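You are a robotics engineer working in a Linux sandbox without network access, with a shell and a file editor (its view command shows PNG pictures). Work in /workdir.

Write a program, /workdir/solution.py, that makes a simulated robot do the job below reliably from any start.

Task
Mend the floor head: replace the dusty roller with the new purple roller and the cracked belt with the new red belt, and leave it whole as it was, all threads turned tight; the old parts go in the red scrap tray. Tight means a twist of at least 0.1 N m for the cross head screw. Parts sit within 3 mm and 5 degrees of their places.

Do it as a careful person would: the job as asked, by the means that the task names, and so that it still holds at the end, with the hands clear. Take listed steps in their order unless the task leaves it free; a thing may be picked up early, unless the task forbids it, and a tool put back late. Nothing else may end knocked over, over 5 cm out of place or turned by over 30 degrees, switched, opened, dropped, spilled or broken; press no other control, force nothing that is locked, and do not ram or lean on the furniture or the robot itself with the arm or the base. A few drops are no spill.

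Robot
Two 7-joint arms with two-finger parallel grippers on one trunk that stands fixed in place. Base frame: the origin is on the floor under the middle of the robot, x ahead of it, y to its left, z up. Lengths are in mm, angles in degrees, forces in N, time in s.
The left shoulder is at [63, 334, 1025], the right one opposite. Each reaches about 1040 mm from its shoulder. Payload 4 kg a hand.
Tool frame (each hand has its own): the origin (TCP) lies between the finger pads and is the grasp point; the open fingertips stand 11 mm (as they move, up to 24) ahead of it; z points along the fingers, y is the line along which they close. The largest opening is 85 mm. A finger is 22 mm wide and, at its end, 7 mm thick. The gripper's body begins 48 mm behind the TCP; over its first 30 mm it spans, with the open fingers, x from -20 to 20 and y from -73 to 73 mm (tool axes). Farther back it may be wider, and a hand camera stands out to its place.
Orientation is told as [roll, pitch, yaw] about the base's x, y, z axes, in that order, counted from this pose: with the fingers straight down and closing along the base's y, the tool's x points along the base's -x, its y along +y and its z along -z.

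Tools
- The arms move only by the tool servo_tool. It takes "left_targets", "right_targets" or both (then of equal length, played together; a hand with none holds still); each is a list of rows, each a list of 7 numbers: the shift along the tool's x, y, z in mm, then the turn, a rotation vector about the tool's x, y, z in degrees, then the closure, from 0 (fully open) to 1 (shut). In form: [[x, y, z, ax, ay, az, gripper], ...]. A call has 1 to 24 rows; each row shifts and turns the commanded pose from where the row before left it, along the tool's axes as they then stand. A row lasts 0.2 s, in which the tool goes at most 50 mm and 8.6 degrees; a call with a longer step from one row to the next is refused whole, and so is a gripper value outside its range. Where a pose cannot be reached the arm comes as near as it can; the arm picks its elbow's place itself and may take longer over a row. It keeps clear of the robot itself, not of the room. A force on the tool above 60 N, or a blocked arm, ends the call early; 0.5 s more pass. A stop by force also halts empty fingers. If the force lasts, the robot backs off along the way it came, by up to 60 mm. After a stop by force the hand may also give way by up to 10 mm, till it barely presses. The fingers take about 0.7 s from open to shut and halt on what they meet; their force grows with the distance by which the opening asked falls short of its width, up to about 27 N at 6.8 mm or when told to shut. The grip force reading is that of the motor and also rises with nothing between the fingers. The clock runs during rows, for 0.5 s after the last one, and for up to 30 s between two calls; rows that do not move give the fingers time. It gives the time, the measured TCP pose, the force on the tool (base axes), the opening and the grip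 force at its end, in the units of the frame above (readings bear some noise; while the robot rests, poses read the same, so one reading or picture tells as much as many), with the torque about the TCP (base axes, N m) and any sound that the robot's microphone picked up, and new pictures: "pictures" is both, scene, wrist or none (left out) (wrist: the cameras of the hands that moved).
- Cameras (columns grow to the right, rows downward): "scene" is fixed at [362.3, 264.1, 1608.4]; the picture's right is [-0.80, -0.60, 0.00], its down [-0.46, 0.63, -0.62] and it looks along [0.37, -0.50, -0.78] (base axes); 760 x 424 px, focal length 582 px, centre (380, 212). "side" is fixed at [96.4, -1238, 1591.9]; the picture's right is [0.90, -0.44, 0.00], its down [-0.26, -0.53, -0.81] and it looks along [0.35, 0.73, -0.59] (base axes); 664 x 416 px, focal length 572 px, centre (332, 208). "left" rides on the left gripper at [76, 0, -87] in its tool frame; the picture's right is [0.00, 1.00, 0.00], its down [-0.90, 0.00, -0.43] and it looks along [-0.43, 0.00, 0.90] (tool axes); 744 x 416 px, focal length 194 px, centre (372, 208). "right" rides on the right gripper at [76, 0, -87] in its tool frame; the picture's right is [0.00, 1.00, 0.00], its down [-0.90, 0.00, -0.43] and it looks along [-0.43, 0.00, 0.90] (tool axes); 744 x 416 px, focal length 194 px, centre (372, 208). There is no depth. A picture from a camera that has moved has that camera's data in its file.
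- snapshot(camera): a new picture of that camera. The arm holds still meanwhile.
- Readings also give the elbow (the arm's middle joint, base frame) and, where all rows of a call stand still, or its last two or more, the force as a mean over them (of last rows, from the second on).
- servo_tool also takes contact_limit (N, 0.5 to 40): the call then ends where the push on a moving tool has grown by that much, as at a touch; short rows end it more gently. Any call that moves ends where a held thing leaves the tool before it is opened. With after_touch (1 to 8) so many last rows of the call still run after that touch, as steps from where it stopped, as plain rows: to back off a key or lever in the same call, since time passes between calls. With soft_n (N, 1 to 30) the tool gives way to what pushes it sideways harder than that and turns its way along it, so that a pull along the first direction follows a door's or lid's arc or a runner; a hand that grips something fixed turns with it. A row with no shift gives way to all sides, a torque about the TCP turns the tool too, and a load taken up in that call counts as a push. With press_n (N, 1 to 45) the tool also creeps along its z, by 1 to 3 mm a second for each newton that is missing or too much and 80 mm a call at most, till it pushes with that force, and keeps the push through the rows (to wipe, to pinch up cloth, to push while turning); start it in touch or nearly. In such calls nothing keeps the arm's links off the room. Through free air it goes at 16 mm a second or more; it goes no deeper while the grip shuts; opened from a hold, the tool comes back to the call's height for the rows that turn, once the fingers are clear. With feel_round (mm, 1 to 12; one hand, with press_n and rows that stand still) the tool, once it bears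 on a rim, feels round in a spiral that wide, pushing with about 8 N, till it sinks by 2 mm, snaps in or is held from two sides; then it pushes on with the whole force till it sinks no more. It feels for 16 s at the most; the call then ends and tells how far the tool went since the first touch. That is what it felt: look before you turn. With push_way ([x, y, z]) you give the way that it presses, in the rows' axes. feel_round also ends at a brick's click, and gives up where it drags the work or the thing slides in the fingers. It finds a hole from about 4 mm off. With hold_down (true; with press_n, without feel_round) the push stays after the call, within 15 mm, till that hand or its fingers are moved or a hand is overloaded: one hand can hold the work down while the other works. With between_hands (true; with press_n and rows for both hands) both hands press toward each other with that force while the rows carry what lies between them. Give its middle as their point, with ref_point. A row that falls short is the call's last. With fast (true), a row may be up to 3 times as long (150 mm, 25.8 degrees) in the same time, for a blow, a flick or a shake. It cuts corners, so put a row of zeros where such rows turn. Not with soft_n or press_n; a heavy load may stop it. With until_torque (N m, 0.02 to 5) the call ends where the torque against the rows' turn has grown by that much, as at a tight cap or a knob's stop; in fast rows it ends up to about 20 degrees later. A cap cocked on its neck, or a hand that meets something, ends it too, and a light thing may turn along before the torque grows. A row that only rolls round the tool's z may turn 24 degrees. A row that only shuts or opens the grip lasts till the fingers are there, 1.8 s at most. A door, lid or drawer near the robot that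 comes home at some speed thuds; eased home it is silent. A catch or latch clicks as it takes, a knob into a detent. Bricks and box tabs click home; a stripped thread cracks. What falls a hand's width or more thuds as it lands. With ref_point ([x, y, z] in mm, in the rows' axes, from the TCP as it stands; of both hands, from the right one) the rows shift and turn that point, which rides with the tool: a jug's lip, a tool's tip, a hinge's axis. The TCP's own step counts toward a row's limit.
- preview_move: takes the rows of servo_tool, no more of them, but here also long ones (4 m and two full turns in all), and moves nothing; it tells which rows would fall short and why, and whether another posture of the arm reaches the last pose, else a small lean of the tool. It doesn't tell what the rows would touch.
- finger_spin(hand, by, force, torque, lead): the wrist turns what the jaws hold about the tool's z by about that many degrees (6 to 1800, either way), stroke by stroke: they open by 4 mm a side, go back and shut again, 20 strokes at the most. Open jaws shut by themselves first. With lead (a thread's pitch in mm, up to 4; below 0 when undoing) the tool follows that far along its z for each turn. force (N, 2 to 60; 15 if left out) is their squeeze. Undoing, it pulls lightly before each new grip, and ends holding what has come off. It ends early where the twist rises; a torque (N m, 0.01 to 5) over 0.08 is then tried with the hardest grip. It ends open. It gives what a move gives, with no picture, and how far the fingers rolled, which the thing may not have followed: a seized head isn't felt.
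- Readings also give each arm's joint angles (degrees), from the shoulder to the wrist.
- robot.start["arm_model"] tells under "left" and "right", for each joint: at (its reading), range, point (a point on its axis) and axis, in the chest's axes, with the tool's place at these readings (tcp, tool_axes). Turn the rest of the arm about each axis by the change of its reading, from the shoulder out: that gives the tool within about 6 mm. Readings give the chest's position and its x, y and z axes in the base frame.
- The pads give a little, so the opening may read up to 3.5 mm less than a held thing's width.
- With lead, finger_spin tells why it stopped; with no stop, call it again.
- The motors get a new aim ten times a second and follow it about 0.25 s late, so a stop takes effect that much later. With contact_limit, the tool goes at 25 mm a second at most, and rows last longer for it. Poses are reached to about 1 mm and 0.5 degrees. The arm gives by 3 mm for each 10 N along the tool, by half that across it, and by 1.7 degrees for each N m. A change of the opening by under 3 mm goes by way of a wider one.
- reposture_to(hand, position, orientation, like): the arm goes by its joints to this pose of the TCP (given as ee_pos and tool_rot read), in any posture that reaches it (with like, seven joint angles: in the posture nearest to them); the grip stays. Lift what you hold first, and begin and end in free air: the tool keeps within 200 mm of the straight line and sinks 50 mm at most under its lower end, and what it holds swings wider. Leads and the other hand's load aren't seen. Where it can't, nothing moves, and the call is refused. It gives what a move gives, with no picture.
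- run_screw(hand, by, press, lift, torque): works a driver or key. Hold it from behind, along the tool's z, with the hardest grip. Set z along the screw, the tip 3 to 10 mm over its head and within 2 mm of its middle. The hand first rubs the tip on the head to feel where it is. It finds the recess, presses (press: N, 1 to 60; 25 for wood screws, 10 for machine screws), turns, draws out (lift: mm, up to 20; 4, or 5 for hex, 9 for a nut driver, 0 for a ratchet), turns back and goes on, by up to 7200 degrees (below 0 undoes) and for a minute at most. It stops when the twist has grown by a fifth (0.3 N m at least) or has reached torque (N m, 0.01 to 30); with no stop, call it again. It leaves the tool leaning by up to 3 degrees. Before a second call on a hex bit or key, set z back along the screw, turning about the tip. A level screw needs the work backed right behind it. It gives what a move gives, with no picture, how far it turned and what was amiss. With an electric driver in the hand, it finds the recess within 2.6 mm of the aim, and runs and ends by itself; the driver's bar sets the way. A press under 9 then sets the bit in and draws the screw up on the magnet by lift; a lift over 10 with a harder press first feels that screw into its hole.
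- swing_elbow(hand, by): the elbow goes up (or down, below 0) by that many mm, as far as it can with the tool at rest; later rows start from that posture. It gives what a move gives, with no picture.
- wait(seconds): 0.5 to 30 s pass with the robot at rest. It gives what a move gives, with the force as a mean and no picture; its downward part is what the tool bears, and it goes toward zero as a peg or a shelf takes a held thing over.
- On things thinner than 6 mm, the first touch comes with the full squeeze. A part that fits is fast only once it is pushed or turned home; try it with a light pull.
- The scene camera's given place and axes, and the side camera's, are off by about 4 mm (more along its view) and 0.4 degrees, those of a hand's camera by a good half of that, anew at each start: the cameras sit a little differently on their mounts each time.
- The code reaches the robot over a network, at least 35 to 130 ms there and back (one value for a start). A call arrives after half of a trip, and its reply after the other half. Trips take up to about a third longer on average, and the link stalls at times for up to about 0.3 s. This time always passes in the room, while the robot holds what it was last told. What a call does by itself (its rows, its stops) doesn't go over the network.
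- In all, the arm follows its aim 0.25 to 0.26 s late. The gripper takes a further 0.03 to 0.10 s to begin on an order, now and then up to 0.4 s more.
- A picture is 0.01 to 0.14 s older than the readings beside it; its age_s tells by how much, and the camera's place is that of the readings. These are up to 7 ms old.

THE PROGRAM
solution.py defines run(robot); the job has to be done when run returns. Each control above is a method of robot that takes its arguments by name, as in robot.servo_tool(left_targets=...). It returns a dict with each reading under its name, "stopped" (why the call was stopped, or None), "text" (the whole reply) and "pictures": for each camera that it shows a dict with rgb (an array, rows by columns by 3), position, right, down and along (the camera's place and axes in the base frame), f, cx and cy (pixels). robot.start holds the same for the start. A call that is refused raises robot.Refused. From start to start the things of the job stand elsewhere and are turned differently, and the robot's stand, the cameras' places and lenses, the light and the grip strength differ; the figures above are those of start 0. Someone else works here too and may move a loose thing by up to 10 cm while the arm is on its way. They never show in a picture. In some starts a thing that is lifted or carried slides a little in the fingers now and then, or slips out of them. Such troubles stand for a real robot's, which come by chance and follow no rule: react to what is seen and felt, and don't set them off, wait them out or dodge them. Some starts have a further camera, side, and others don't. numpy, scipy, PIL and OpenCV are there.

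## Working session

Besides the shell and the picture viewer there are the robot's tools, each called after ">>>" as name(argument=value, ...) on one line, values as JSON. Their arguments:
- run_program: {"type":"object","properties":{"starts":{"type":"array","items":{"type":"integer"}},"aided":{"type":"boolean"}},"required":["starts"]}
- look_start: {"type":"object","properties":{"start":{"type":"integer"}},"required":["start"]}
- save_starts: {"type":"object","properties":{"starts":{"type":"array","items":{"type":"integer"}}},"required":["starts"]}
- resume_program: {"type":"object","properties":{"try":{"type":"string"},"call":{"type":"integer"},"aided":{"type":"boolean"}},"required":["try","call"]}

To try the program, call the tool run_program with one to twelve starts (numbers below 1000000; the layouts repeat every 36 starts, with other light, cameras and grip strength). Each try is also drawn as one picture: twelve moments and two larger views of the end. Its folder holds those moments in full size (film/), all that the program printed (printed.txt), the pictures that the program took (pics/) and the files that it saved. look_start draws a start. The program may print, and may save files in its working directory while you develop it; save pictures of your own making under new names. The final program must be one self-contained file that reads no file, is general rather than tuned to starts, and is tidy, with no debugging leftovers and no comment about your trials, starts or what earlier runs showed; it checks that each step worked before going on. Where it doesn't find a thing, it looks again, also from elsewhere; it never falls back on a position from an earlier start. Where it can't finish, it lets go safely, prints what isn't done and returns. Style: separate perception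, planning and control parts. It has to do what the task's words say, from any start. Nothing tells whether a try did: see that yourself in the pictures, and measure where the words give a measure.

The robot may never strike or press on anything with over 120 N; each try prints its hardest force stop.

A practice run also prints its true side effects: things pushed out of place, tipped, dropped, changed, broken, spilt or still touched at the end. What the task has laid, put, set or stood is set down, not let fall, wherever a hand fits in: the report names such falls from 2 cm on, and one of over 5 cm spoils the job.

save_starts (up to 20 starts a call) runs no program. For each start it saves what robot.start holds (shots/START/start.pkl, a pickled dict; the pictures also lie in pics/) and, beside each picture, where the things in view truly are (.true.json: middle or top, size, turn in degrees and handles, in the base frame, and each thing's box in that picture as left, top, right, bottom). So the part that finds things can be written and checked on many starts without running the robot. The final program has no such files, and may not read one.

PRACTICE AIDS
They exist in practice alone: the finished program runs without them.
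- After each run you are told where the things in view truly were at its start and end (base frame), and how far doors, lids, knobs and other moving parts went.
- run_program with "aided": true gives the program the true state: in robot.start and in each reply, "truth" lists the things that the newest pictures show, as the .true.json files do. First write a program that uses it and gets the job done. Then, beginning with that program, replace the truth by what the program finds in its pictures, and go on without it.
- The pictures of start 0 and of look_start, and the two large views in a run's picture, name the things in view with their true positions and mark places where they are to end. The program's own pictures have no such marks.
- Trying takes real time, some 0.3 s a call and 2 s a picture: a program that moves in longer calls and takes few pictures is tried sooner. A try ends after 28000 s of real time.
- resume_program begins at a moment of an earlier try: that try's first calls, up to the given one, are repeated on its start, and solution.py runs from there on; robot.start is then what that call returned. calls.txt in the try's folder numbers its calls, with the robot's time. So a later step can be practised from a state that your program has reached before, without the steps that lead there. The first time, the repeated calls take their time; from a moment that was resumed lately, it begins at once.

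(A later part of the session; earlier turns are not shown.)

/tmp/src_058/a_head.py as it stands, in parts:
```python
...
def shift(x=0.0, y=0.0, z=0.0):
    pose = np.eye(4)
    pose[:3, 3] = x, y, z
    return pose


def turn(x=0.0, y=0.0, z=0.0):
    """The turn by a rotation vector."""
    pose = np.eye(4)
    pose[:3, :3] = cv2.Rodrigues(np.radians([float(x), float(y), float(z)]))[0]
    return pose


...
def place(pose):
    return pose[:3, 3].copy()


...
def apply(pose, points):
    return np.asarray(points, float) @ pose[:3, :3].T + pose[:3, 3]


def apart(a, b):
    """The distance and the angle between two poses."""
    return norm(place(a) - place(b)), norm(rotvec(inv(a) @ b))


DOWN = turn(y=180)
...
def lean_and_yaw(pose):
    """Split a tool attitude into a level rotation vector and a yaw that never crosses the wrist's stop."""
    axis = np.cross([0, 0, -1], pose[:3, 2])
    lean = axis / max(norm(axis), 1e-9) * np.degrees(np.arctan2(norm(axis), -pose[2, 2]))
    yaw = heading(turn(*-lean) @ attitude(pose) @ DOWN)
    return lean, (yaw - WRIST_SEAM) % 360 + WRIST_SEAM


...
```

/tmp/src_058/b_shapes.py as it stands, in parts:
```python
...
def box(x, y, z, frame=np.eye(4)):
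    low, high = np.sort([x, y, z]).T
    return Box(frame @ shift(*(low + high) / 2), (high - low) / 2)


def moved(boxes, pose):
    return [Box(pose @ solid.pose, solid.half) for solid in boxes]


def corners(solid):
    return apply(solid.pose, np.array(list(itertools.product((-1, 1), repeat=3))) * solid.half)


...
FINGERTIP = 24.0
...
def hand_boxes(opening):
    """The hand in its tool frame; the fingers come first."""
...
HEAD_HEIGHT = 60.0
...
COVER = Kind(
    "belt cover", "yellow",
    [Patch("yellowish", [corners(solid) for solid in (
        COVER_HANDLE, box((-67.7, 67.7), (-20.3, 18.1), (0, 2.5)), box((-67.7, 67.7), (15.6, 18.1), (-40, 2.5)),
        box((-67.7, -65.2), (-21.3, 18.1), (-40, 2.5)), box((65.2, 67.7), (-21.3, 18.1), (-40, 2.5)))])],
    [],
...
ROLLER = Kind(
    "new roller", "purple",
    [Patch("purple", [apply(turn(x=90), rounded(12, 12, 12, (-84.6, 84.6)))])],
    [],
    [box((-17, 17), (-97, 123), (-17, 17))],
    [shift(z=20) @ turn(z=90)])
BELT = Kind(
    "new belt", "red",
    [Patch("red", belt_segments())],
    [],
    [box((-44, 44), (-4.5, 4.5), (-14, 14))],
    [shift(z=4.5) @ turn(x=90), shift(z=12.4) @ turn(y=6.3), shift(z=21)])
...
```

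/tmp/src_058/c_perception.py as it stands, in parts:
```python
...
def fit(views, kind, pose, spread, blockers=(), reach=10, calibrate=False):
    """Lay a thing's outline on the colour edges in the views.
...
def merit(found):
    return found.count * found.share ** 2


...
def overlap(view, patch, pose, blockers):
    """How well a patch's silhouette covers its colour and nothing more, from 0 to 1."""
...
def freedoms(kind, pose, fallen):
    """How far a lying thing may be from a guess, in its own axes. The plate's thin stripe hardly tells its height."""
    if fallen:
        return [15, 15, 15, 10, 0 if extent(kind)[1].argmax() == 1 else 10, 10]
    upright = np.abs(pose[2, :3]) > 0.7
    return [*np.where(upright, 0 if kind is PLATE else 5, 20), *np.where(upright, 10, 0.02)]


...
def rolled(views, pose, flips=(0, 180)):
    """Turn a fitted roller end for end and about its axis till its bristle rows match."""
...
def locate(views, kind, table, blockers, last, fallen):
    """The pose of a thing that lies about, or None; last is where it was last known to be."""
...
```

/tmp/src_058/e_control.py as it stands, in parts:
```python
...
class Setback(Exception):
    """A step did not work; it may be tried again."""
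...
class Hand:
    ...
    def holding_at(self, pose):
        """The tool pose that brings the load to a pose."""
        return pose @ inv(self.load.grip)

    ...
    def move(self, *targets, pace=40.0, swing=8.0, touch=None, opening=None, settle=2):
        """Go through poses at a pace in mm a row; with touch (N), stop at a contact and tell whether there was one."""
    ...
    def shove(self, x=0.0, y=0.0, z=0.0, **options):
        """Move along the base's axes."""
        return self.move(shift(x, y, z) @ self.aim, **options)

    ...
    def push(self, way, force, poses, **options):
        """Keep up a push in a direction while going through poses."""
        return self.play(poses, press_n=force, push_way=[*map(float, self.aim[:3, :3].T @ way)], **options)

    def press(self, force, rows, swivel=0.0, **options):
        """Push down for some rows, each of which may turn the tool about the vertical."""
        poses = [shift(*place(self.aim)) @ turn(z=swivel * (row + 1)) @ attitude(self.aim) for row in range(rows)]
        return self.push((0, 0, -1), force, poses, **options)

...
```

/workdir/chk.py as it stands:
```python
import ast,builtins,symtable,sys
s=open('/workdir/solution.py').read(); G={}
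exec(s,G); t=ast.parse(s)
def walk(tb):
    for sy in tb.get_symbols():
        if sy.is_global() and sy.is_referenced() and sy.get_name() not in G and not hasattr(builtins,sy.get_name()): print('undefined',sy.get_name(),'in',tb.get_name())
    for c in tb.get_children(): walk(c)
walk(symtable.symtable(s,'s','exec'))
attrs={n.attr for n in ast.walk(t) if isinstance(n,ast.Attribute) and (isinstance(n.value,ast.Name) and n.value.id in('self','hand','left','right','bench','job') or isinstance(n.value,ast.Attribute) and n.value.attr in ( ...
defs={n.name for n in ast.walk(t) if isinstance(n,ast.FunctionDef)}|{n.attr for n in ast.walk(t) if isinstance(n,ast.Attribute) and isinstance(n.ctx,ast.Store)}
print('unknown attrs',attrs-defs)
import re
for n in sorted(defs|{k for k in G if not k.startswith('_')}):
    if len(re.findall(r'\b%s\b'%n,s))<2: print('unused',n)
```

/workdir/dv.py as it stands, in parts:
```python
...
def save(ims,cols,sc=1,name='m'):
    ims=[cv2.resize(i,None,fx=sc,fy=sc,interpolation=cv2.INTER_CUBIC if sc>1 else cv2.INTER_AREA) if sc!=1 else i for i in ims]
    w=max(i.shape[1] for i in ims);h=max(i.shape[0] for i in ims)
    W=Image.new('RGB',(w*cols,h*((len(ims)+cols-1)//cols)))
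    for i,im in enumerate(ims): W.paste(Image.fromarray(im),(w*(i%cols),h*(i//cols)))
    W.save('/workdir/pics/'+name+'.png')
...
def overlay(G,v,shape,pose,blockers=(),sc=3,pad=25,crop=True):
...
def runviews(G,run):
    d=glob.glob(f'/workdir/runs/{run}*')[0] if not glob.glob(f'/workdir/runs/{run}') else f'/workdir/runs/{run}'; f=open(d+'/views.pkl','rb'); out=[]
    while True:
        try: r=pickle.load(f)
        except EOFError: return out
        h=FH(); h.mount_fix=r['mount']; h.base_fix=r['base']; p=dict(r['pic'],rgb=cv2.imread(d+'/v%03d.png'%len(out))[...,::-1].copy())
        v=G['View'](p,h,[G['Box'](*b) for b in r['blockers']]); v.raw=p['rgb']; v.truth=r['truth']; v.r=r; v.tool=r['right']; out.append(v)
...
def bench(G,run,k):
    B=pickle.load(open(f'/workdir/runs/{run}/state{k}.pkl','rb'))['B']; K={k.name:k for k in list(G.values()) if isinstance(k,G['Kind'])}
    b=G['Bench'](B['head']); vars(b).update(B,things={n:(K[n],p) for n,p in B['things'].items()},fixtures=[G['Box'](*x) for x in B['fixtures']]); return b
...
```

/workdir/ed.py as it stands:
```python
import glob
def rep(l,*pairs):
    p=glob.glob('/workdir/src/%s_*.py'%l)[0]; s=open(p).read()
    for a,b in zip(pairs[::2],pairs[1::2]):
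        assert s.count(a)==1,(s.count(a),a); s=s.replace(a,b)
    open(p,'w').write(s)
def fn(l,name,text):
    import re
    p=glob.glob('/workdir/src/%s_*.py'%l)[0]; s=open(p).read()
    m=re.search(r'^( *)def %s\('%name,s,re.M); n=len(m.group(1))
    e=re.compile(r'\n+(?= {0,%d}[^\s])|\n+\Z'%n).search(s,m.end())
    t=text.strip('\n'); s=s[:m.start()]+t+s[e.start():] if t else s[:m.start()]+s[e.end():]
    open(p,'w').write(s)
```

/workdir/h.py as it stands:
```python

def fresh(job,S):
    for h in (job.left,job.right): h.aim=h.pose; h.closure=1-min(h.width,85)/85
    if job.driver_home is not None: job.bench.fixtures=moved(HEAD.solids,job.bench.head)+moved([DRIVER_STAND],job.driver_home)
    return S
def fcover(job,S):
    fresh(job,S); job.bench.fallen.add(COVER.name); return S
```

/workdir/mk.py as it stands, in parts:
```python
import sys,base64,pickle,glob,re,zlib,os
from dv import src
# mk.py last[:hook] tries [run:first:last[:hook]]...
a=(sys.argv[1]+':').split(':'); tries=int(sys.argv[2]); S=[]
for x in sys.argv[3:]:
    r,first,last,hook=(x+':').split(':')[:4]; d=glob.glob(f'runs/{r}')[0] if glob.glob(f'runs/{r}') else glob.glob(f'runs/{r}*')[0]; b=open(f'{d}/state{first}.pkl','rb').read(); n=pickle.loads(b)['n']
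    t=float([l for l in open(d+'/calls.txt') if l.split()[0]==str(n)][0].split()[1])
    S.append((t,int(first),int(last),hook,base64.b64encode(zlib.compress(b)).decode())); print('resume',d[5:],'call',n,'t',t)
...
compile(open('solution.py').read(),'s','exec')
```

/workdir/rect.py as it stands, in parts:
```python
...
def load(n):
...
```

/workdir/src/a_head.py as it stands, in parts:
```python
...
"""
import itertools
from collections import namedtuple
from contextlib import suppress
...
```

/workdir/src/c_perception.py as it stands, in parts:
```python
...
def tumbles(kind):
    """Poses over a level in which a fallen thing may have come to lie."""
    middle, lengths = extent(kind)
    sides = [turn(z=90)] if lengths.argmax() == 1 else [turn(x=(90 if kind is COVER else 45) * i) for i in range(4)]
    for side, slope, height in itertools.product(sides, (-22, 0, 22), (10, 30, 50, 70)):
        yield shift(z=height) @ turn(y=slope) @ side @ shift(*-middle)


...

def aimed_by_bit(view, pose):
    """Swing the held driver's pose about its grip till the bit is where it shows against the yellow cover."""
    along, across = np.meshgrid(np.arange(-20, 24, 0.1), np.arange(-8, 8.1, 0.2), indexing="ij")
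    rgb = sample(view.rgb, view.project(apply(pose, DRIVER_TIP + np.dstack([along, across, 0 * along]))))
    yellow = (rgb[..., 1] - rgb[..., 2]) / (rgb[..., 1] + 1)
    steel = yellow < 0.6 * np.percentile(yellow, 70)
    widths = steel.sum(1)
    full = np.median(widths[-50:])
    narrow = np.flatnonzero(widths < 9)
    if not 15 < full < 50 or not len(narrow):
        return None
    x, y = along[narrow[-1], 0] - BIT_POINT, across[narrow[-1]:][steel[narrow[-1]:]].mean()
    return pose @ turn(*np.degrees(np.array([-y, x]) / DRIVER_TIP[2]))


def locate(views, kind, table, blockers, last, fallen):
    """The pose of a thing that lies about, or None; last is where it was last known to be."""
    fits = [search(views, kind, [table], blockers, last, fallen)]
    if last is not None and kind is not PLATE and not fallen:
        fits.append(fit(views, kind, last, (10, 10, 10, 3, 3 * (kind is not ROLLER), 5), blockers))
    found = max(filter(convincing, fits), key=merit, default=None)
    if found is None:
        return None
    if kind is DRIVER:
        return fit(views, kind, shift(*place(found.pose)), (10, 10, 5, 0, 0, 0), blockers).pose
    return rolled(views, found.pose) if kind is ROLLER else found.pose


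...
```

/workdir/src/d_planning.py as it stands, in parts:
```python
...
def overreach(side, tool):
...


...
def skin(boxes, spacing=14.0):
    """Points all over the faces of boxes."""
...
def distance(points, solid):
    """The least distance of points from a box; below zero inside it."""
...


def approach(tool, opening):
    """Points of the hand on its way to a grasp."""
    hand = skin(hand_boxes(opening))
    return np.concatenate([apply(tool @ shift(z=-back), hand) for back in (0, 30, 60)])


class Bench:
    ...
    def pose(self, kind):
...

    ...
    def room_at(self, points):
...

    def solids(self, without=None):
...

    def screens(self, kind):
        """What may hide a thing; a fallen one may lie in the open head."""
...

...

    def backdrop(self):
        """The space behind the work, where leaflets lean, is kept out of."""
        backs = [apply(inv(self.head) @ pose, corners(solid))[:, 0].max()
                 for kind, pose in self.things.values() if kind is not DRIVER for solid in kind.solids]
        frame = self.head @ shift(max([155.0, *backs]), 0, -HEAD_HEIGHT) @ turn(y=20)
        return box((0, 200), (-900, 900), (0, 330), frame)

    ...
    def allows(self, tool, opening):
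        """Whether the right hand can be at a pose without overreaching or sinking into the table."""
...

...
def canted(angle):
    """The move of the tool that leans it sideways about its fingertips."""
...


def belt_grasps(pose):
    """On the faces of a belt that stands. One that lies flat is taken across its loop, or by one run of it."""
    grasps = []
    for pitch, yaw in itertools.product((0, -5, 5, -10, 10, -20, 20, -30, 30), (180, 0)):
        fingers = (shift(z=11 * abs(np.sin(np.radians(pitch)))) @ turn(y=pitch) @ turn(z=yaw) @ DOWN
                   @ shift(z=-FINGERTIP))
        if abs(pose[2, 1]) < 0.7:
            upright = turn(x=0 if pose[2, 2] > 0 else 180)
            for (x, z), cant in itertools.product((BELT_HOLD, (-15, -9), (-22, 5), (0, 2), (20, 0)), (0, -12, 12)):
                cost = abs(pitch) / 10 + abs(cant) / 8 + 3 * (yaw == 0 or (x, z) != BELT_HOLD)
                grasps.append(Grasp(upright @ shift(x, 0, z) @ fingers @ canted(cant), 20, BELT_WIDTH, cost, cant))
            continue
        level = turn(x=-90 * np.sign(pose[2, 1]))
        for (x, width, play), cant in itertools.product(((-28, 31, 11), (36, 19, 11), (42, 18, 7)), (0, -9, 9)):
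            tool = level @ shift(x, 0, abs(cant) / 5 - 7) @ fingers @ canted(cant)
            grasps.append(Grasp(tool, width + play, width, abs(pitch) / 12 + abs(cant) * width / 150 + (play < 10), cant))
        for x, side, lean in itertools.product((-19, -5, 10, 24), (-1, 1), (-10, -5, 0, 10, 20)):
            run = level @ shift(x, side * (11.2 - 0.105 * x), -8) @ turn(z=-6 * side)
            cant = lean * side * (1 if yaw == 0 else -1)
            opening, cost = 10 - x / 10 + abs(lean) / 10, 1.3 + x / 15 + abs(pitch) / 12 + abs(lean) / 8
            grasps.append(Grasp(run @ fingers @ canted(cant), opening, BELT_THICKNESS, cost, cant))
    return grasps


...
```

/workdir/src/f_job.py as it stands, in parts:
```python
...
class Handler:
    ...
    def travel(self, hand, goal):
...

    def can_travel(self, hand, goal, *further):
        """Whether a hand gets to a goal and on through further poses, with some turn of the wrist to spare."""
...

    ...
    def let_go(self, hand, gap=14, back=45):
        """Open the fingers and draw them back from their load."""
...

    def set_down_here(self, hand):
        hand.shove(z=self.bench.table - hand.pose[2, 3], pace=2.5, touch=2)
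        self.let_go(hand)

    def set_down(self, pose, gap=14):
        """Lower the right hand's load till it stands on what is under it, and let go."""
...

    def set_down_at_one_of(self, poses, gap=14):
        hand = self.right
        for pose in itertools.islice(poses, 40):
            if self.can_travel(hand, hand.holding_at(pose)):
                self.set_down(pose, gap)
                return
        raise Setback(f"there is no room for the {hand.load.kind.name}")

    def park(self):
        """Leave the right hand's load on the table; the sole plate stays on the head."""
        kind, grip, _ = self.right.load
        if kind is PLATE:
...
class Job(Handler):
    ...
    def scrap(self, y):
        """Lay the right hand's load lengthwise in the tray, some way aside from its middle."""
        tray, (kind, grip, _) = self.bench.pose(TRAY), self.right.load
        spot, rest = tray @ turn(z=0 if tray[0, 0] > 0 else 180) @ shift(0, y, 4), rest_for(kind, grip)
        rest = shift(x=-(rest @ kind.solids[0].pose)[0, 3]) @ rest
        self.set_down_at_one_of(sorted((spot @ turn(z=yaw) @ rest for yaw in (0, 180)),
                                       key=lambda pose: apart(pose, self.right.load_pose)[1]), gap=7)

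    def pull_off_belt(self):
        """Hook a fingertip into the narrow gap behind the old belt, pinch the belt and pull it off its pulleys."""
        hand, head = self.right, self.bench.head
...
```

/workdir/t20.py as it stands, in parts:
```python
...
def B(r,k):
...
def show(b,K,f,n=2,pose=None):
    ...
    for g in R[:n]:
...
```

```bash
cd /workdir && cp /tmp/src_058/d_planning.py /tmp/src_058/f_job.py src/ && cat > t21.py <<'E'
from t20 import *
np.set_printoptions(precision=0)
for run in ('056_start52','056_start61'):
  b=B(run,1); pose=b.pose(BELT); pose[2,3]=724.5; leaf=box((0,200),(-900,900),(0,330),shift(873,0,720)@turn(y=13))
  R=[]; level=turn(x=-90*np.sign(pose[2,1]))
  for pitch,yaw,x,side,lean,tw in itertools.product((0,-10,10,-20,20),(0,180),(-19,-5,10),(-1,1),(-10,-5,0,10),(-25,-15,15,25)):
    fingers=(shift(z=11*abs(np.sin(np.radians(pitch))))@turn(y=pitch)@turn(z=yaw)@DOWN@shift(z=-FINGERTIP))
    run_=level@shift(x,side*(11.2-0.105*x),-8)@turn(z=-6*side+tw); cant=lean*side*(1 if yaw==0 else -1)
    op=8-x/10+abs(lean)/10+22*np.tan(np.radians(abs(tw))); T=pose@run_@fingers@canted(cant)
    if not b.allows(T,op): continue
    P=approach(T,op); hard=min(distance(P,s) for s in b.solids(BELT))
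    R.append((min(hard,distance(P,b.backdrop())+4),hard,distance(P,b.backdrop()),distance(P,leaf),(pitch,yaw,x,side,lean,tw),T,b.room_at(P[P[:,2]<b.table+22]).min(initial=4)))
  R.sort(key=lambda r:-r[0])
  for m,h,s,l,g,T,room in R[:5]+[r for r in R if abs(r[4][-1])<20][:3]: print('hard %.1f back %.1f leaf %.1f'%(h,s,l),g,lean_and_yaw(T)[0][:2],'yaw %.0f room %.1f'%(lean_and_yaw(T)[1],room))
  break
E
python t21.py
```

```text
hard -2.6 back -3.7 leaf 6.9 (10, 0, 10, 1, -10, 25) [11. -9.] yaw 275 room -6.3
hard -1.8 back -7.3 leaf 5.1 (10, 0, -5, 1, -5, -15) [  5. -10.] yaw 235 room -5.6
hard -1.8 back -7.3 leaf 7.8 (10, 180, -5, 1, -5, -15) [  5. -10.] yaw 55 room -5.6
hard -3.5 back -5.6 leaf 2.3 (0, 0, 10, 1, -10, -15) [-6. -8.] yaw 236 room -6.8
hard -3.5 back -3.4 leaf 10.5 (0, 180, 10, 1, -10, -15) [-6. -8.] yaw 56 room -6.8
hard -1.8 back -7.3 leaf 5.1 (10, 0, -5, 1, -5, -15) [  5. -10.] yaw 235 room -5.6
hard -1.8 back -7.3 leaf 7.8 (10, 180, -5, 1, -5, -15) [  5. -10.] yaw 55 room -5.6
hard -3.5 back -5.6 leaf 2.3 (0, 0, 10, 1, -10, -15) [-6. -8.] yaw 236 room -6.8
```

```bash
cd /workdir && cat > t21.py <<'E'
from t20 import *
from scipy.optimize import minimize
np.set_printoptions(precision=0)
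b=B('056_start52',1); pose=b.pose(BELT); pose[:3,3]=827,-327.4,724.5; leaf=box((0,200),(-900,900),(0,330),shift(873,0,720)@turn(y=13))
level=turn(x=-90*np.sign(pose[2,1])); S=b.solids(BELT)+[leaf]
def ev(pitch,lean,x,side,tw,yaw=0):
    fingers=(shift(z=11*abs(np.sin(np.radians(pitch))))@turn(y=pitch)@turn(z=yaw)@DOWN@shift(z=-FINGERTIP))
    run_=level@shift(x,side*(11.2-0.105*x),-3)@turn(z=-6*side+tw); cant=lean*side*(1 if yaw==0 else -1)
    op=9-x/10+abs(lean)/10+22*np.tan(np.radians(abs(tw))); T=pose@run_@fingers@canted(cant)
    P=approach(T,op); D=np.array([distance(P,s) for s in S]); return D.min()-overreach('right',T),D,T
for x in (-19,-5,10,17,24):
  for side in (1,-1):
    for tw in (0,20):
      r=max((ev(p,l,x,side,tw)[0],p,l) for p in (-10,-5,0,5,10,20) for l in range(-14,15,2))
      D=ev(r[1],r[2],x,side,tw)[1]; o=np.argsort(D)[:2]
      if r[0]>-1: print(x,side,tw,'%.1f'%r[0],r[1:],o,D[o])
E
python t21.py
```

```text
-19 1 0 0.4 (10, -8) [ 3 21] [0. 2.]
-5 1 0 -0.4 (-5, -12) [5 3] [-0.  1.]
24 1 20 1.8 (5, -8) [6 5] [2. 2.]
```

```bash
cd /workdir && python - <<'E'
from ed import *
fn('d','backdrop','''    def backdrop(self):
        """The space behind the head and the new belt, where leaflets lean, is kept out of."""
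        backs = [(inv(self.head) @ pose)[0, 3] + BELT.solids[0].half[0] for kind, pose in self.things.values() if kind is BELT]
        frame = self.head @ shift(max([155.0, *backs]), 0, -HEAD_HEIGHT) @ turn(y=14)
        return box((0, 200), (-900, 900), (0, 330), frame)
''')
rep('d','(-1, 1), (-10, -5, 0, 10, 20)):','(-1, 1), (-11, -8, -4, 0, 10, 20)):','(11.2 - 0.105 * x), -8)','(11.2 - 0.105 * x), -7)',
'''def approach(tool, opening):
    """Points of the hand on its way to a grasp."""
    hand = skin(hand_boxes(opening))
    return np.concatenate([apply(tool @ shift(z=-back), hand) for back in (0, 30, 60)])''','''@functools.cache
def hand_sweep(opening):
    return np.concatenate([skin(hand_boxes(opening)) - (0, 0, back) for back in (0, 30, 60)])


def approach(tool, opening):
    """Points of the hand on its way to a grasp."""
    return apply(tool, hand_sweep(opening))''')
rep('a','import itertools\n','import functools\nimport itertools\n')
E
python --version; cat > t21.py <<'E'
from t20 import *
for r,k,n in (('056_start52',1,6),('053_start45',1,1),('056_start55',1,1),('056_start61',8,1),('056_start53',8,1)):
    print(r); show(B(r,k),BELT,belt_grasps,n)
E
python t21.py
```

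```text
Python 3.13.15
056_start52
   tip [-19.  -5. -14.] lean [  7. -11.] yaw 70 w 3.1 cost 1.9 gap 0.4 room -4.1 262 2.3s
   tip [-19.  -5. -14.] lean [  7. -11.] yaw 250 w 3.1 cost 1.9 gap 0.4 room -4.1 262 2.3s
   tip [-19.  -5. -14.] lean [  6. -14.] yaw 70 w 3.1 cost 2.2 gap -0.7 room -4.6 262 2.3s
   tip [-19.  -5. -14.] lean [  6. -14.] yaw 250 w 3.1 cost 2.2 gap -0.7 room -4.6 262 2.3s
   tip [-19.  -6. -14.] lean [  1. -12.] yaw 70 w 3.1 cost 1.8 gap -3.8 room -5.8 262 2.3s
   tip [-19.  -6. -14.] lean [  1. -12.] yaw 250 w 3.1 cost 1.8 gap -3.8 room -5.8 262 2.3s
053_start45
   tip [-5. -5. 12.] lean [ -3. -12.] yaw 307 w 3.1 cost 2.8 gap 13.2 room 4.0 228 1.9s
056_start55
   tip [-5. -5. 12.] lean [ -3. -12.] yaw 308 w 3.1 cost 2.8 gap 13.0 room 4.0 228 1.8s
056_start61
   tip [10. -6.  9.] lean [  8. -12.] yaw 107 w 3.1 cost 3.6 gap 3.2 room 0.2 1026 8.1s
056_start53
   tip [42. -6. -0.] lean [-2. -5.] yaw 333 w 18 cost 1.4 gap 30.5 room 3.1 1018 8.8s
```

```bash
cd /workdir && python - <<'E'
import json,glob
o=[]
for s in range(36):
    D={}
    for f in glob.glob(f'/workdir/shots/{s}/pics/*.true.json'):
        d=json.load(open(f)); d=d if isinstance(d,list) else d.get('things')
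        for t in d: D[t['name']]=t['centre'] if 'centre' in t else None
    g=lambda n:'%d,%d'%tuple(D[n][:2]) if D.get(n) else '-'
    o.append(f"{s}:R{g('purple roller')} B{g('red belt')} L{g('leaflet')[:3]}")
print(' | '.join(o))
E
python mk.py 2 4 057_start52:1:2:fresh
```

```text
0:R513,-279 B584,-435 L- | 1:R552,-248 B619,-402 L- | 2:R694,-57 B504,-199 L- | 3:R552,-248 B611,-476 L- | 4:R552,-248 B544,-407 L- | 5:R552,-298 B584,-485 L- | 6:R552,-248 B535,-479 L- | 7:R552,-248 B500,-442 L- | 8:R552,-248 B499,-424 L- | 9:R552,-248 B842,-364 L- | 10:R674,-68 B584,-435 L- | 11:R552,-248 B503,-303 L- | 12:R552,-248 B629,-394 L- | 13:R552,-298 B753,-462 L- | 14:R552,-248 B627,-402 L- | 15:R717,-46 B582,-404 L- | 16:R552,-248 B827,-327 L- | 17:R552,-248 B593,-390 L- | 18:R552,-248 B509,-340 L- | 19:R552,-248 B841,-357 L- | 20:R604,-30 B539,-486 L- | 21:R552,-248 B617,-486 L- | 22:R552,-248 B567,-397 L- | 23:R552,-248 B583,-389 L- | 24:R552,-248 B754,-431 L- | 25:R552,-248 B593,-332 L- | 26:R552,-248 B584,-435 L- | 27:R552,-248 B771,-438 L- | 28:R552,-298 B584,-485 L- | 29:R552,-248 B584,-435 L- | 30:R552,-298 B584,-485 L- | 31:R552,-248 B584,-435 L- | 32:R552,-248 B584,-435 L- | 33:R552,-248 B527,-449 L- | 34:R552,-298 B566,-533 L- | 35:R552,-248 B584,-435 L-
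resume 057_start52 call 30 t 72.5
```

>>> resume_program(try="057_start52", call=30, aided=true)

```text
start 52: the program ran to its end; ended at 206 s after 53 calls; force stops 0; side effects: none; picture: runs/061_start52/film.png
truly, at the start (base frame, mm): purple roller middle [552.0, -248.0, 743.0], turned -90.0 degrees; red belt middle [827.0, -327.0, 724.0], turned 52.0 degrees; yellow belt cover middle [685.0, -146.0, 767.0], turned -90.0 degrees; grey sole plate middle [685.0, -263.0, 786.0], turned -90.0 degrees; cross head screw middle [693.0, -188.0, 781.0], turned -90.0 degrees; cross head screw middle [741.0, -205.0, 781.0], turned -90.0 degrees; dusty roller middle [647.0, -253.0, 760.0], turned -90.0 degrees; scrap top [658.0, -570.0, 724.0], turned -90.0 degrees; red scrap tray middle [658.0, -570.0, 732.0], turned -90.0 degrees; yellow bristle strip middle [610.0, -725.0, 785.0], turned -90.0 degrees; electric cross screwdriver middle [829.0, -460.0, 879.0], turned -90.0 degrees; green bristle strip middle [660.0, -725.0, 785.0], turned -90.0 degrees; way bar (green end pushed in: it drives in; red: o middle [834.0, -460.0, 828.0], slid to -5.0 (shut -5.0, open 5.0)
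truly, at the end (base frame, mm): purple roller middle [552.0, -248.0, 743.0], turned -90.0 degrees; red belt middle [645.0, -58.0, 733.0], turned -90.0 degrees; yellow belt cover middle [685.0, -146.0, 767.0], turned -90.0 degrees; grey sole plate middle [685.0, -263.0, 786.0], turned -90.0 degrees; cross head screw middle [693.0, -188.0, 781.0], turned -90.0 degrees; cross head screw middle [693.0, -354.0, 781.0], turned -90.0 degrees; cross head screw middle [741.0, -205.0, 781.0], turned -72.0 degrees; cross head screw middle [741.0, -340.0, 781.0], turned -90.0 degrees; dusty roller middle [647.0, -253.0, 760.0], turned -90.0 degrees; scrap top [658.0, -570.0, 724.0], turned -90.0 degrees; address label middle [713.0, 250.0, 795.0], turned -90.0 degrees; leaflet middle [929.0, -140.0, 868.0], turned -90.0 degrees; blue mailer right front ear middle [477.0, 461.0, 721.0], turned to -0.0 degrees (shut 90.0, open 0.0); blue mailer right wall top middle [560.0, 415.0, 721.0], turned to 0.0 degrees (shut 90.0, open 0.0); blue mailer right inner wall middle [560.0, 381.0, 721.0], turned to 0.0 degrees (shut 90.0, open 0.0); label feeder middle [761.0, 250.0, 757.0], turned -90.0 degrees
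truly, parts that move: way bar (green end pushed in: it drives in; red: o slides from -5 (shut) to 5 (open) mm: -5 at the start, -5 to -5 on the way, -5 at the end; blue mailer right front ear turns from 90 (shut) to 0 (open) degrees: -0 at the start, -0 to -0 on the way, -0 at the end; blue mailer right wall top turns from 90 (shut) to 0 (open) degrees: 0 at the start, 0 to 0 on the way, 0 at the end; blue mailer right inner wall turns from 90 (shut) to 0 (open) degrees: 0 at the start, 0 to 0 on the way, 0 at the end; blue mailer right outer wall turns from 90 (shut) to 0 (open) degrees: -0 at the start, -0 to -0 on the way, -0 at the end; blue mailer front wall turns from 90 (shut) to 0 (open) degrees: 0 at the start, 0 to 0 on the way, 0 at the end; electric cross screwdriver shaft turns from 0 (shut) to 360 (open) degrees: 0 at the start, 0 to 0 on the way, 0 at the end
ok 1
```

```bash
cd /workdir && sed 's/ J .*//; s/ M [^ ]*//' runs/061_start52/log.txt | cut -c1-130 | grep "SETB\|touch"; grep "SPOT\|VIEW" runs/058_start56/log.txt | cut -c1-130 | tr '\n' ' '
```

```text
41 r 7 c 840.5,-315,747.1   -7.6,-11.2,72.3 F -0.1,0.7,1 w 12.0 row 7: touch
SETBACK the new belt slipped out of the fingers
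81 r 19 c 615.5,-58.4,767   -0.2,-24,-0.2 F -0.3,0.4,0.8 w 8.9 row 15: touch
121 VIEW 0 right 123 VIEW 1 right 125 VIEW 2 right 127 VIEW 3 right SPOT belt cover [ 689.6 -108.5  750.6] [54.7  0.1  0.1] | T [690, -97, 746] 90.0 124 141 VIEW 4 right 143 VIEW 5 right 145 VIEW 6 right 147 VIEW 7 right SPOT belt cover [689.6 -97.6 746.1] [-124.3   -0.2   -0.1] | T [690, -97, 746] 90.0 124 164 VIEW 8 right 166 VIEW 9 right 168 VIEW 10 right 170 VIEW 11 right SPOT belt cover [ 690.3 -109.7  745.9] [ -1.  163.7 -72.6] | T [690, -99, 746] 91.0 135 
```

```bash
cd /workdir && cat > t21.py <<'E'
from t20 import *
V=runviews(G,'058_start56'); b=B('056_start56',4); b.fallen.add(COVER.name); bl=b.screens(COVER); ims=[]
for vs,ang,c in ((V[0:4],-124,(690,-97,746)),(V[8:12],-135,(690,-99,746))):
    for a in (0,90,180,270):
      for fl in (0,180):
        P=shift(*c)@turn(x=ang)@shift(0,0,-6)@turn(x=a)@turn(z=fl)@shift(0,2.5,19)
        f=fit(vs,COVER,P,freedoms(COVER,P,True),bl); low=min(corners(s)[:,2].min() for s in moved(COVER.solids,f.pose))
        print(a,fl,'%.2f %d %d'%(f.share,f.count,merit(f)),'low %.0f'%low,'ov %.2f'%sum(overlap(v,COVER.shape[0],f.pose,bl) for v in vs))
        if a==0 and fl==0 and ang==-124: ims+=[overlay(G,v,COVER.shape,f.pose,bl,sc=2,pad=10) for v in vs]
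save(ims,4)
E
python t21.py
```

```text
0 0 0.91 795 662 low 720 ov 3.82
0 180 0.68 843 395 low 719 ov 3.34
90 0 0.65 759 316 low 719 ov 3.27
90 180 0.79 829 512 low 718 ov 3.77
180 0 0.87 910 684 low 718 ov 3.80
180 180 0.64 812 328 low 720 ov 3.29
270 0 0.58 742 251 low 719 ov 3.35
270 180 0.86 744 544 low 718 ov 3.82
0 0 0.92 807 678 low 720 ov 3.83
0 180 0.69 845 408 low 720 ov 3.36
90 0 0.64 763 316 low 719 ov 3.31
90 180 0.85 861 619 low 718 ov 3.79
180 0 0.83 836 579 low 719 ov 3.80
180 180 0.59 754 265 low 720 ov 3.33
270 0 0.61 787 292 low 719 ov 3.36
270 180 0.89 776 611 low 720 ov 3.83
```

```bash
cd /workdir && python - <<'E'
from ed import *
rep('c','[turn(x=(90 if kind is COVER else 45) * i) for i in range(4)]','[turn(x=angle) for angle in (0, 45, 90, 135)]',
'''def aimed_by_bit(view, pose):''','''def toppled(views, pose, blockers):
    """The cover is nearly square across: of all ways to turn it within its outline, take the cleanest fit."""
    middle = shift(0, -2, -19)
    poses = [pose @ middle @ turn(x=side) @ turn(z=end) @ inv(middle) for side in range(0, 360, 90) for end in (0, 180)]
    fits = (fit(views, COVER, each, freedoms(COVER, each, True), blockers) for each in poses)
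    return max(fits, key=lambda found: merit(found) * found.share ** 4).pose


def aimed_by_bit(view, pose):''',
'''    return rolled(views, found.pose) if kind is ROLLER''','''    if kind is COVER and found.pose[2, 2] < 0.8:
        return toppled(views, found.pose, blockers)
    return rolled(views, found.pose) if kind is ROLLER''')
fn('f','set_down','''    def set_down(self, pose, gap, insist):
        """Lower the right hand's load till it stands and let go; tell whether there was a clear place under it."""
        hand, target, kind = self.right, self.right.holding_at(pose), self.right.load.kind
        self.travel(hand, shift(z=40) @ target)
        touched = hand.move(shift(z=-10 - 30 * insist) @ target, pace=3, touch=2)
        as_planned = abs(hand.pose[2, 3] - target[2, 3]) < 15
        if not (touched and (as_planned or insist)):
            hand.shove(z=30)
            return False
        self.let_go(hand, gap)
        if not as_planned:
            self.bench.fallen.add(kind.name)
        return True
''')
fn('f','set_down_at_one_of','''    def set_down_at_one_of(self, poses, gap=14):
        """If the load touches down out of turn at a second place too, it only sits askew in the fingers."""
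        hand, refused = self.right, []
        elsewhere = (pose for pose in poses if all(np.hypot(*apart(pose, other)) > 50 for other in refused))
        for pose in itertools.islice(elsewhere, 40):
            if self.can_travel(hand, hand.holding_at(pose)):
                if self.set_down(pose, gap, insist=bool(refused)):
                    return
                refused.append(pose)
        raise Setback(f"there is no room for the {hand.load.kind.name}")
''')
E
cat > t21.py <<'E'
from t20 import *
V=runviews(G,'058_start56'); b=B('056_start56',4); b.fallen.add(COVER.name); bl=b.screens(COVER)
for i in (0,4,8):
    t=time.time(); P=locate(V[i:i+4],COVER,b.table,bl,b.pose(COVER),True); print(apply(P,(0,-2.5,-13)),P[:3,2]*100,P[:3,1]*100,time.time()-t)
E
python t21.py
```

```text
[690. -98. 746.] [ -0.  82. -57.] [  0. -57. -82.] 14.729464769363403
[690. -98. 746.] [  0.  82. -57.] [  0. -57. -82.] 14.451809883117676
[690. -99. 746.] [ -1.  72. -70.] [  1. -70. -72.] 15.949918985366821
```

```bash
cd /workdir && python - <<'E'
from ed import *
rep('f','''key=lambda pose: apart(pose, self.right.load_pose)[1]), gap=7)
''','''key=lambda pose: apart(pose, self.right.load_pose)[1]), gap=7)
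        if kind.name in self.bench.fallen:
            raise Setback(f"the {kind.name} may not lie in the tray")
''')
E
python mk.py 2 7 056_start56:4:5:fcover; python chk.py | grep -v "in top"
```

```text
resume 056_start56 call 119 t 232.9
unknown attrs set()
```

>>> resume_program(try="056_start56", call=146, aided=true)

```text
start 56: the program ran to its end; ended at 925 s after 267 calls; force stops 0; side effects: none; picture: runs/062_start56/film.png
truly, at the start (base frame, mm): purple roller middle [604.0, -30.0, 738.0], turned -28.0 degrees; red belt middle [539.0, -486.0, 724.0], turned 148.0 degrees; yellow belt cover middle [685.0, -146.0, 767.0], turned -90.0 degrees; grey sole plate middle [685.0, -263.0, 786.0], turned -90.0 degrees; dusty roller middle [647.0, -253.0, 760.0], turned -90.0 degrees; scrap top [658.0, -570.0, 724.0], turned -90.0 degrees; electric cross screwdriver middle [829.0, -460.0, 879.0], turned -90.0 degrees; red scrap tray middle [658.0, -570.0, 732.0], turned -90.0 degrees; address label middle [713.0, 250.0, 795.0], turned -90.0 degrees; yellow bristle strip middle [610.0, -725.0, 785.0], turned -90.0 degrees; way bar (green end pushed in: it drives in; red: o middle [834.0, -460.0, 828.0], slid to -5.0 (shut -5.0, open 5.0); green bristle strip middle [660.0, -725.0, 785.0], turned -90.0 degrees; label feeder middle [761.0, 250.0, 757.0], turned -90.0 degrees; green bristle strip middle [710.0, -725.0, 785.0], turned -90.0 degrees
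truly, at the end (base frame, mm): purple roller middle [642.0, 46.0, 738.0], turned -27.0 degrees; red belt middle [539.0, -486.0, 724.0], turned 148.0 degrees; yellow belt cover middle [541.0, 144.0, 747.0], turned 118.0 degrees; grey sole plate middle [751.0, -282.0, 792.0], turned -90.0 degrees; dusty roller middle [647.0, -253.0, 760.0], turned -90.0 degrees; cracked belt middle [676.0, -149.0, 760.0], turned -90.0 degrees; scrap top [658.0, -570.0, 724.0], turned -90.0 degrees; yellow bristle strip middle [610.0, -725.0, 785.0], turned -90.0 degrees; green bristle strip middle [660.0, -725.0, 785.0], turned -90.0 degrees; green bristle strip middle [710.0, -725.0, 785.0], turned -90.0 degrees; red scrap tray middle [658.0, -570.0, 732.0], turned -90.0 degrees; yellow bristle strip middle [760.0, -725.0, 785.0], turned -90.0 degrees; electric cross screwdriver middle [830.0, -463.0, 879.0], turned -90.0 degrees; blue mailer right front ear middle [477.0, 461.0, 721.0], turned to -0.0 degrees (shut 90.0, open 0.0); blue mailer right wall top middle [560.0, 415.0, 721.0], turned to 0.0 degrees (shut 90.0, open 0.0); blue mailer right inner wall middle [560.0, 381.0, 721.0], turned to 0.0 degrees (shut 90.0, open 0.0)
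truly, parts that move: way bar (green end pushed in: it drives in; red: o slides from -5 (shut) to 5 (open) mm: -5 at the start, -5 to -5 on the way, -5 at the end; blue mailer right front ear turns from 90 (shut) to 0 (open) degrees: -0 at the start, -0 to -0 on the way, -0 at the end; blue mailer right wall top turns from 90 (shut) to 0 (open) degrees: 0 at the start, 0 to 0 on the way, 0 at the end; blue mailer right inner wall turns from 90 (shut) to 0 (open) degrees: 0 at the start, 0 to 0 on the way, 0 at the end; blue mailer right outer wall turns from 90 (shut) to 0 (open) degrees: -0 at the start, -0 to -0 on the way, -0 at the end; blue mailer front wall turns from 90 (shut) to 0 (open) degrees: 0 at the start, 0 to 0 on the way, 0 at the end; electric cross screwdriver shaft turns from 0 (shut) to 360 (open) degrees: 11490.7 at the start, 11490.7 to 11490.7 on the way, 11490.7 at the end; blue mailer right back ear turns from 90 (shut) to 0 (open) degrees: 0 at the start, 0 to 0 on the way, 0 at the end
FAILED ['4:belt cover is not to be seen', '4:belt cover is not to be seen']
```

```bash
cd /workdir && sed 's/ J .*//; s/ M [^ ]*//' runs/062_start56/log.txt | cut -c1-130 | grep "SETB\|touch\|SPOT"
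```

```text
SPOT belt cover [689.6 -97.4 745.9] [-124.8   -0.1    0. ] | T [690, -97, 746] 90.0 124
140 r 19 c 641.2,24,807   -0.1,-0.3,45.2 F 0.4,0.5,0.7 w 2.4 row 3: touch
146 r 24 c 516.7,65.7,807   0.4,-0.1,-75 F 0.4,-0.1,-0.5 w 2.4 row 3: touch
SPOT belt cover [550.3 138.  746.4] [-130.1  -35.    15. ] | T [551, 139, 746] 120.0 136
172 r 19 c 640,23.9,806.2   0,-0.1,45.5 F 0.4,-0.2,0.8 w 2.4 row 3: touch
178 r 24 c 517,66.2,805.4   0.3,0,-74.6 F 0.3,0.2,0.3 w 2.4 row 3: touch
SPOT belt cover [542.8 136.6 746. ] [-127.5  -42.2   18.2] | T [543, 137, 746] 126.0 135
204 r 19 c 641.5,23.8,805.9   0,-0.4,45 F 0.4,-0.1,-0.1 w 2.4 row 4: touch
210 r 24 c 517,66.3,805.2   0.2,0.2,-74.9 F 0.1,-0.8,-0.3 w 2.4 row 4: touch
SPOT belt cover None | T [541, 144, 747] 118.0 180
SPOT belt cover None | T [541, 144, 747] 118.0 180
SPOT belt cover None | T [541, 144, 747] 118.0 180
SETBACK the belt cover is not to be seen
SPOT belt cover None | T [541, 144, 747] 118.0 180
SPOT belt cover None | T [541, 144, 747] 118.0 180
SPOT belt cover None | T [541, 144, 747] 118.0 180
SETBACK the belt cover is not to be seen
SPOT belt cover None | T [541, 144, 747] 118.0 180
SPOT belt cover None | T [541, 144, 747] 118.0 180
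SPOT belt cover None | T [541, 144, 747] 118.0 180
SETBACK the belt cover is not to be seen
SPOT belt cover None | T [541, 144, 747] 118.0 180
SPOT belt cover None | T [541, 144, 747] 118.0 180
SPOT belt cover None | T [541, 144, 747] 118.0 180
SETBACK the belt cover is not to be seen
SPOT belt cover None | T [541, 144, 747] 118.0 180
SPOT belt cover None | T [541, 144, 747] 118.0 180
SPOT belt cover None | T [541, 144, 747] 118.0 180
SETBACK the belt cover is not to be seen
SPOT belt cover None | T [541, 144, 747] 118.0 180
SPOT belt cover None | T [541, 144, 747] 118.0 180
SPOT belt cover None | T [541, 144, 747] 118.0 180
SETBACK the belt cover is not to be seen
SPOT belt cover None | T [541, 144, 747] 118.0 180
SPOT belt cover None | T [541, 144, 747] 118.0 180
SPOT belt cover None | T [541, 144, 747] 118.0 180
SETBACK the belt cover is not to be seen
```

```bash
cd /workdir && sed 's/ J .*//' runs/062_start56/log.txt | cut -c1-130 | grep -A12 "^131 "; ls runs/062_start56/film | tr '\n' ' '; sed -n '1p;165,168p;197,200p' runs/062_start56/calls.txt | cut -c1-80;  ls runs/058_start56/film | tr '\n' ' '
```

```text
131 r 14  622.8,-48.9,840.3   0.3,-34.7,-90.2 F 0.3,0.1,0.3 M 0.01,-0.01,0.03 w 17.7 
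132 r 7 c 622.9,-66.8,816.3   0.3,-34.6,-90.3 F 0.3,0.2,-0.4 M 0,0.01,0.01 w 17.7 
133 r 5 c 622.9,-76.6,801.9   0.3,-34.7,-90.2 F -0.1,0.7,0.1 M 0,-0.01,0 w 17.7 
134 r 7 c 623.7,-92.5,779.4   0.3,-34.7,-90.3 F 0.7,0,-0.5 M -0.01,0.02,0 w 17.7 
135 r 2  623.6,-92.4,779.3   0.2,-34.7,-90.2 F 0.4,0.3,0.1 M 0.01,0.01,-0.01 w 2.4 
136 r 16 c 623,-93.1,834   0.2,-34.7,-90.2 F 0.1,0.9,0.2 M 0.03,0.03,-0.03 w 2.4 
138 r 24  633,-29,826.5   13.1,8.6,148.3 F -0.2,1.2,-0.1 M 0.01,0.01,0 w 2.4 
139 r 23  640.8,24.1,809.8   -0.1,-0.3,45.1 F 0.2,-0.8,-0.5 M -0.03,-0.02,-0.01 w 2.4 
140 r 19 c 641.2,24,807   -0.1,-0.3,45.2 F 0.4,0.5,0.7 M -0.02,-0.02,-0.01 w 2.4 row 3: touch
141 r 3  642,24,837.1   -0.1,-0.3,45.1 F -0.4,0.7,-0.4 M -0.01,0.02,0.01 w 2.4 
143 r 24  614.7,44.6,824.3   -0.2,0,176.9 F -0.9,-0.5,-0.8 M 0.03,-0.01,-0.02 w 2.4 
144 r 24  516.4,65.9,810.7   0.4,-0.1,-75 F -0.1,0.3,0.1 M -0.02,0.01,0.02 w 2.4 
145 r 1  516.5,65.9,810.3   0.4,-0.1,-75 F 0.9,-0.3,-0.3 M -0.03,0.03,0 w 2.4 
00_276s.png 01_313s.png 02_348s.png 03_396s.png 04_442s.png 05_492s.png 06_554s.png 07_614s.png 08_692s.png 09_784s.png 10_875s.png 11_925s.png 1 2.9 s reposture_to
165 324.9 s servo_tool
166 330.1 s servo_tool
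167 331.3 s servo_tool
168 332.5 s servo_tool
197 408.9 s servo_tool
198 410.8 s servo_tool
199 412.1 s servo_tool
200 413.3 s servo_tool
00_0s.png 01_32s.png 02_59s.png 03_95s.png 04_113s.png 05_141s.png 06_169s.png 07_212s.png 08_250s.png 09_311s.png 10_374s.png 11_454s.png 
```

```bash
cd /workdir && python - <<'E'
from ed import *
fn('f','set_down','''    def set_down(self, pose, gap, insist):
        """Lower the right hand's load till it stands and let go; tell whether there was a clear place under it.

        A load that droops touches early with one end, and comes level under a light push.
        """
        hand, target, kind = self.right, self.right.holding_at(pose), self.right.load.kind
        self.travel(hand, shift(z=40) @ target)
        touched = hand.move(shift(z=-10 - 30 * insist) @ target, pace=3, touch=2)
        heights = [np.inf, hand.pose[2, 3] - target[2, 3]]
        while 8 < heights[-1] < heights[-2] - 2:
            hand.press(3, 10)
            heights.append(hand.pose[2, 3] - target[2, 3])
        if not (touched and (abs(heights[-1]) < 15 or insist)):
            hand.shove(z=30)
            return False
        self.let_go(hand, gap)
        if abs(heights[-1]) >= 15:
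            self.bench.fallen.add(kind.name)
        return True
''')
E
python mk.py 2 2 056_start56:4:5:fcover
```

```text
resume 056_start56 call 119 t 232.9
```

>>> resume_program(try="056_start56", call=146, aided=true)

```text
start 56: the program ran to its end; ended at 529 s after 108 calls; force stops 0; side effects: none; picture: runs/063_start56/film.png
truly, at the start (base frame, mm): purple roller middle [604.0, -30.0, 738.0], turned -28.0 degrees; red belt middle [539.0, -486.0, 724.0], turned 148.0 degrees; yellow belt cover middle [685.0, -146.0, 767.0], turned -90.0 degrees; grey sole plate middle [685.0, -263.0, 786.0], turned -90.0 degrees; dusty roller middle [647.0, -253.0, 760.0], turned -90.0 degrees; scrap top [658.0, -570.0, 724.0], turned -90.0 degrees; electric cross screwdriver middle [829.0, -460.0, 879.0], turned -90.0 degrees; red scrap tray middle [658.0, -570.0, 732.0], turned -90.0 degrees; address label middle [713.0, 250.0, 795.0], turned -90.0 degrees; yellow bristle strip middle [610.0, -725.0, 785.0], turned -90.0 degrees; way bar (green end pushed in: it drives in; red: o middle [834.0, -460.0, 828.0], slid to -5.0 (shut -5.0, open 5.0); green bristle strip middle [660.0, -725.0, 785.0], turned -90.0 degrees; label feeder middle [761.0, 250.0, 757.0], turned -90.0 degrees; green bristle strip middle [710.0, -725.0, 785.0], turned -90.0 degrees
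truly, at the end (base frame, mm): purple roller middle [613.0, -14.0, 739.0], turned -28.0 degrees; red belt middle [539.0, -486.0, 724.0], turned 148.0 degrees; yellow belt cover middle [592.0, 79.0, 747.0], turned -120.0 degrees; grey sole plate middle [751.0, -282.0, 792.0], turned -90.0 degrees; dusty roller middle [647.0, -253.0, 760.0], turned -90.0 degrees; cracked belt middle [676.0, -149.0, 760.0], turned -90.0 degrees; scrap top [658.0, -570.0, 724.0], turned -90.0 degrees; address label middle [713.0, 250.0, 795.0], turned -90.0 degrees; label feeder middle [761.0, 250.0, 757.0], turned -90.0 degrees; blue mailer right inner wall middle [560.0, 381.0, 721.0], turned to 0.0 degrees (shut 90.0, open 0.0); blue mailer right front ear middle [477.0, 461.0, 721.0], turned to -0.0 degrees (shut 90.0, open 0.0); blue mailer right wall top middle [560.0, 415.0, 721.0], turned to 0.0 degrees (shut 90.0, open 0.0); blue mailer right outer wall middle [560.0, 450.0, 721.0], turned to -0.0 degrees (shut 90.0, open 0.0); leaflet middle [907.0, -135.0, 868.0], turned -90.0 degrees; blue mailer front wall middle [475.0, 580.0, 721.0], turned to 0.0 degrees (shut 90.0, open 0.0); blue mailer middle [560.0, 580.0, 721.0], turned -90.0 degrees
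truly, parts that move: way bar (green end pushed in: it drives in; red: o slides from -5 (shut) to 5 (open) mm: -5 at the start, -5 to -5 on the way, -5 at the end; blue mailer right front ear turns from 90 (shut) to 0 (open) degrees: -0 at the start, -0 to -0 on the way, -0 at the end; blue mailer right wall top turns from 90 (shut) to 0 (open) degrees: 0 at the start, 0 to 0 on the way, 0 at the end; blue mailer right inner wall turns from 90 (shut) to 0 (open) degrees: 0 at the start, 0 to 0 on the way, 0 at the end; blue mailer right outer wall turns from 90 (shut) to 0 (open) degrees: -0 at the start, -0 to -0 on the way, -0 at the end; blue mailer front wall turns from 90 (shut) to 0 (open) degrees: 0 at the start, 0 to 0 on the way, 0 at the end; electric cross screwdriver shaft turns from 0 (shut) to 360 (open) degrees: 11490.7 at the start, 11490.7 to 11490.7 on the way, 11490.7 at the end; blue mailer right back ear turns from 90 (shut) to 0 (open) degrees: 0 at the start, 0 to 0 on the way, 0 at the end
ok 0
```

```bash
cd /workdir && sed 's/ J .*//; s/ M [^ ]*//' runs/063_start56/log.txt | cut -c1-130 | grep "SETB\|touch\|SPOT\|pp" | head -30
```

```text
SPOT belt cover [689.6 -97.3 745.9] [-125.    -0.1    0. ] | T [690, -97, 746] 90.0 124
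140 r 19 c 642.1,23.5,808   0.1,-0.3,45.3 F 0.4,-0.3,0.4 w 2.5 row 3: touch
141 r 10 pp 642.5,23.9,807.9   0.1,-0.4,45.3 F 0,-1.1,2.6 w 2.5 
147 r 24 c 515.9,65.6,807.9   -0.1,-0.2,-75.2 F -0.1,0.2,-0.3 w 2.5 row 3: touch
148 r 10 pp 516.2,65.7,806.9   0.1,-0.2,-75.2 F -1.1,0.3,1.9 w 2.5 
SPOT belt cover [552.6  97.1 741.9] [-88.9   4.1  -3.7] | T [553, 98, 741] 177.0 90
173 r 19 c 642.1,25.3,809.8   0.3,0.1,45.4 F -0.2,-0.2,-0.6 w 2.2 row 3: touch
174 r 10 pp 642.1,24.9,809.8   0.3,0.1,45.4 F 0.4,0.8,2.9 w 2.2 
180 r 24 c 517.2,66.5,774   -0.1,-0.2,-75.3 F -0.4,0.8,0.3 w 2.2 row 14: touch
SPOT belt cover [577.2  98.8 741.5] [-88.6 -12.   11.4] | T [577, 100, 741] -75.0 90
205 r 19 c 616.5,16.9,781.7   0.6,74.9,-119.4 F 0.6,0.4,0.8 w 40.0 row 16: touch
SPOT belt cover [623.4  28.6 746.8] [  0.9   0.2 -29.3] | T [624, 30, 747] -119.0 0
225 r 19 c 592.8,82.1,788.1   -0.1,0,150.1 F 0,-0.3,0.2 w 11.8 row 15: touch
```

```bash
cd /workdir && grep "SPOT new roller" runs/05[36]_start56/log.txt | cut -c1-150;  cat > t21.py <<'E'
from t20 import *
b=B('056_start56',4); print({k:place(v[1]) for k,v in b.things.items()})
for r in ('056_start56','063_start56'):
  last=None
  for i,v in enumerate(runviews(G,r)):
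    for t in v.truth:
        if t['name']=='purple roller' and (last is None or norm(np.subtract(t['centre'],last))>3): last=t['centre']; print(r,i,last,t['yaw'])
E
python t21.py; grep -A16 "^STEP 4" runs/056_start56/log.txt | sed 's/ J .*//; s/ M [^ ]*//' | cut -c1-150 | tail -6
```

```text
runs/053_start56/log.txt:SPOT new roller [603.4 -30.6 738.4] [-1.1  1.8 61.8] | T [604, -30, 738] -28.0 0
runs/053_start56/log.txt:SPOT new roller [604.2 -31.  737.8] [ 0.8 -1.4 61.9] | T [604, -30, 738] -28.0 0
runs/056_start56/log.txt:SPOT new roller [603.4 -30.4 738.3] [-1.3  2.3 61.8] | T [604, -30, 738] -28.0 0
{'belt cover': array([ 685., -145.,  779.]), 'scrap tray': array([ 658., -571.,  719.]), 'new roller': array([615., -37., 738.]), 'new belt': array([ 538., -487.,  726.]), 'screwdriver': array([ 828., -461.,  862.]), 'sole plate': array([ 781., -291.,  785.])}
056_start56 0 [604.0, -30.0, 738.0] -28.0
056_start56 28 [642.0, 46.0, 739.0] -27.0
063_start56 0 [642.0, 46.0, 739.0] -27.0
063_start56 4 [618.0, -3.0, 739.0] -26.0
063_start56 8 [615.0, -9.0, 739.0] -26.0
063_start56 12 [614.0, -13.0, 739.0] -28.0
130 r 5 c 685.9,-147.4,835.5   -2.1,-0.2,179.9 F -0.6,0.3,-0.6 w 27.8 
131 r 7 c 685.5,-146.9,807.1   -2.1,-0.2,180 F 0.6,0.4,0 w 27.8 
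132 r 2  685.2,-144.6,808   -2.3,-0.1,-180 F -1.2,3,1.3 w 12.2 
133 r 16 c 685.2,-145.6,859.3   -2.1,-0.2,180 F 0.2,-0.5,-0.5 w 0.0 row 15: the held thing left the tool; the commanded pose is now the measured one
SETBACK the belt cover slipped out of the fingers
134 r 0 s 685.3,-145.6,859.4   -2.1,-0.2,180 F 0.1,0.7,0.1 w 0.0 
```

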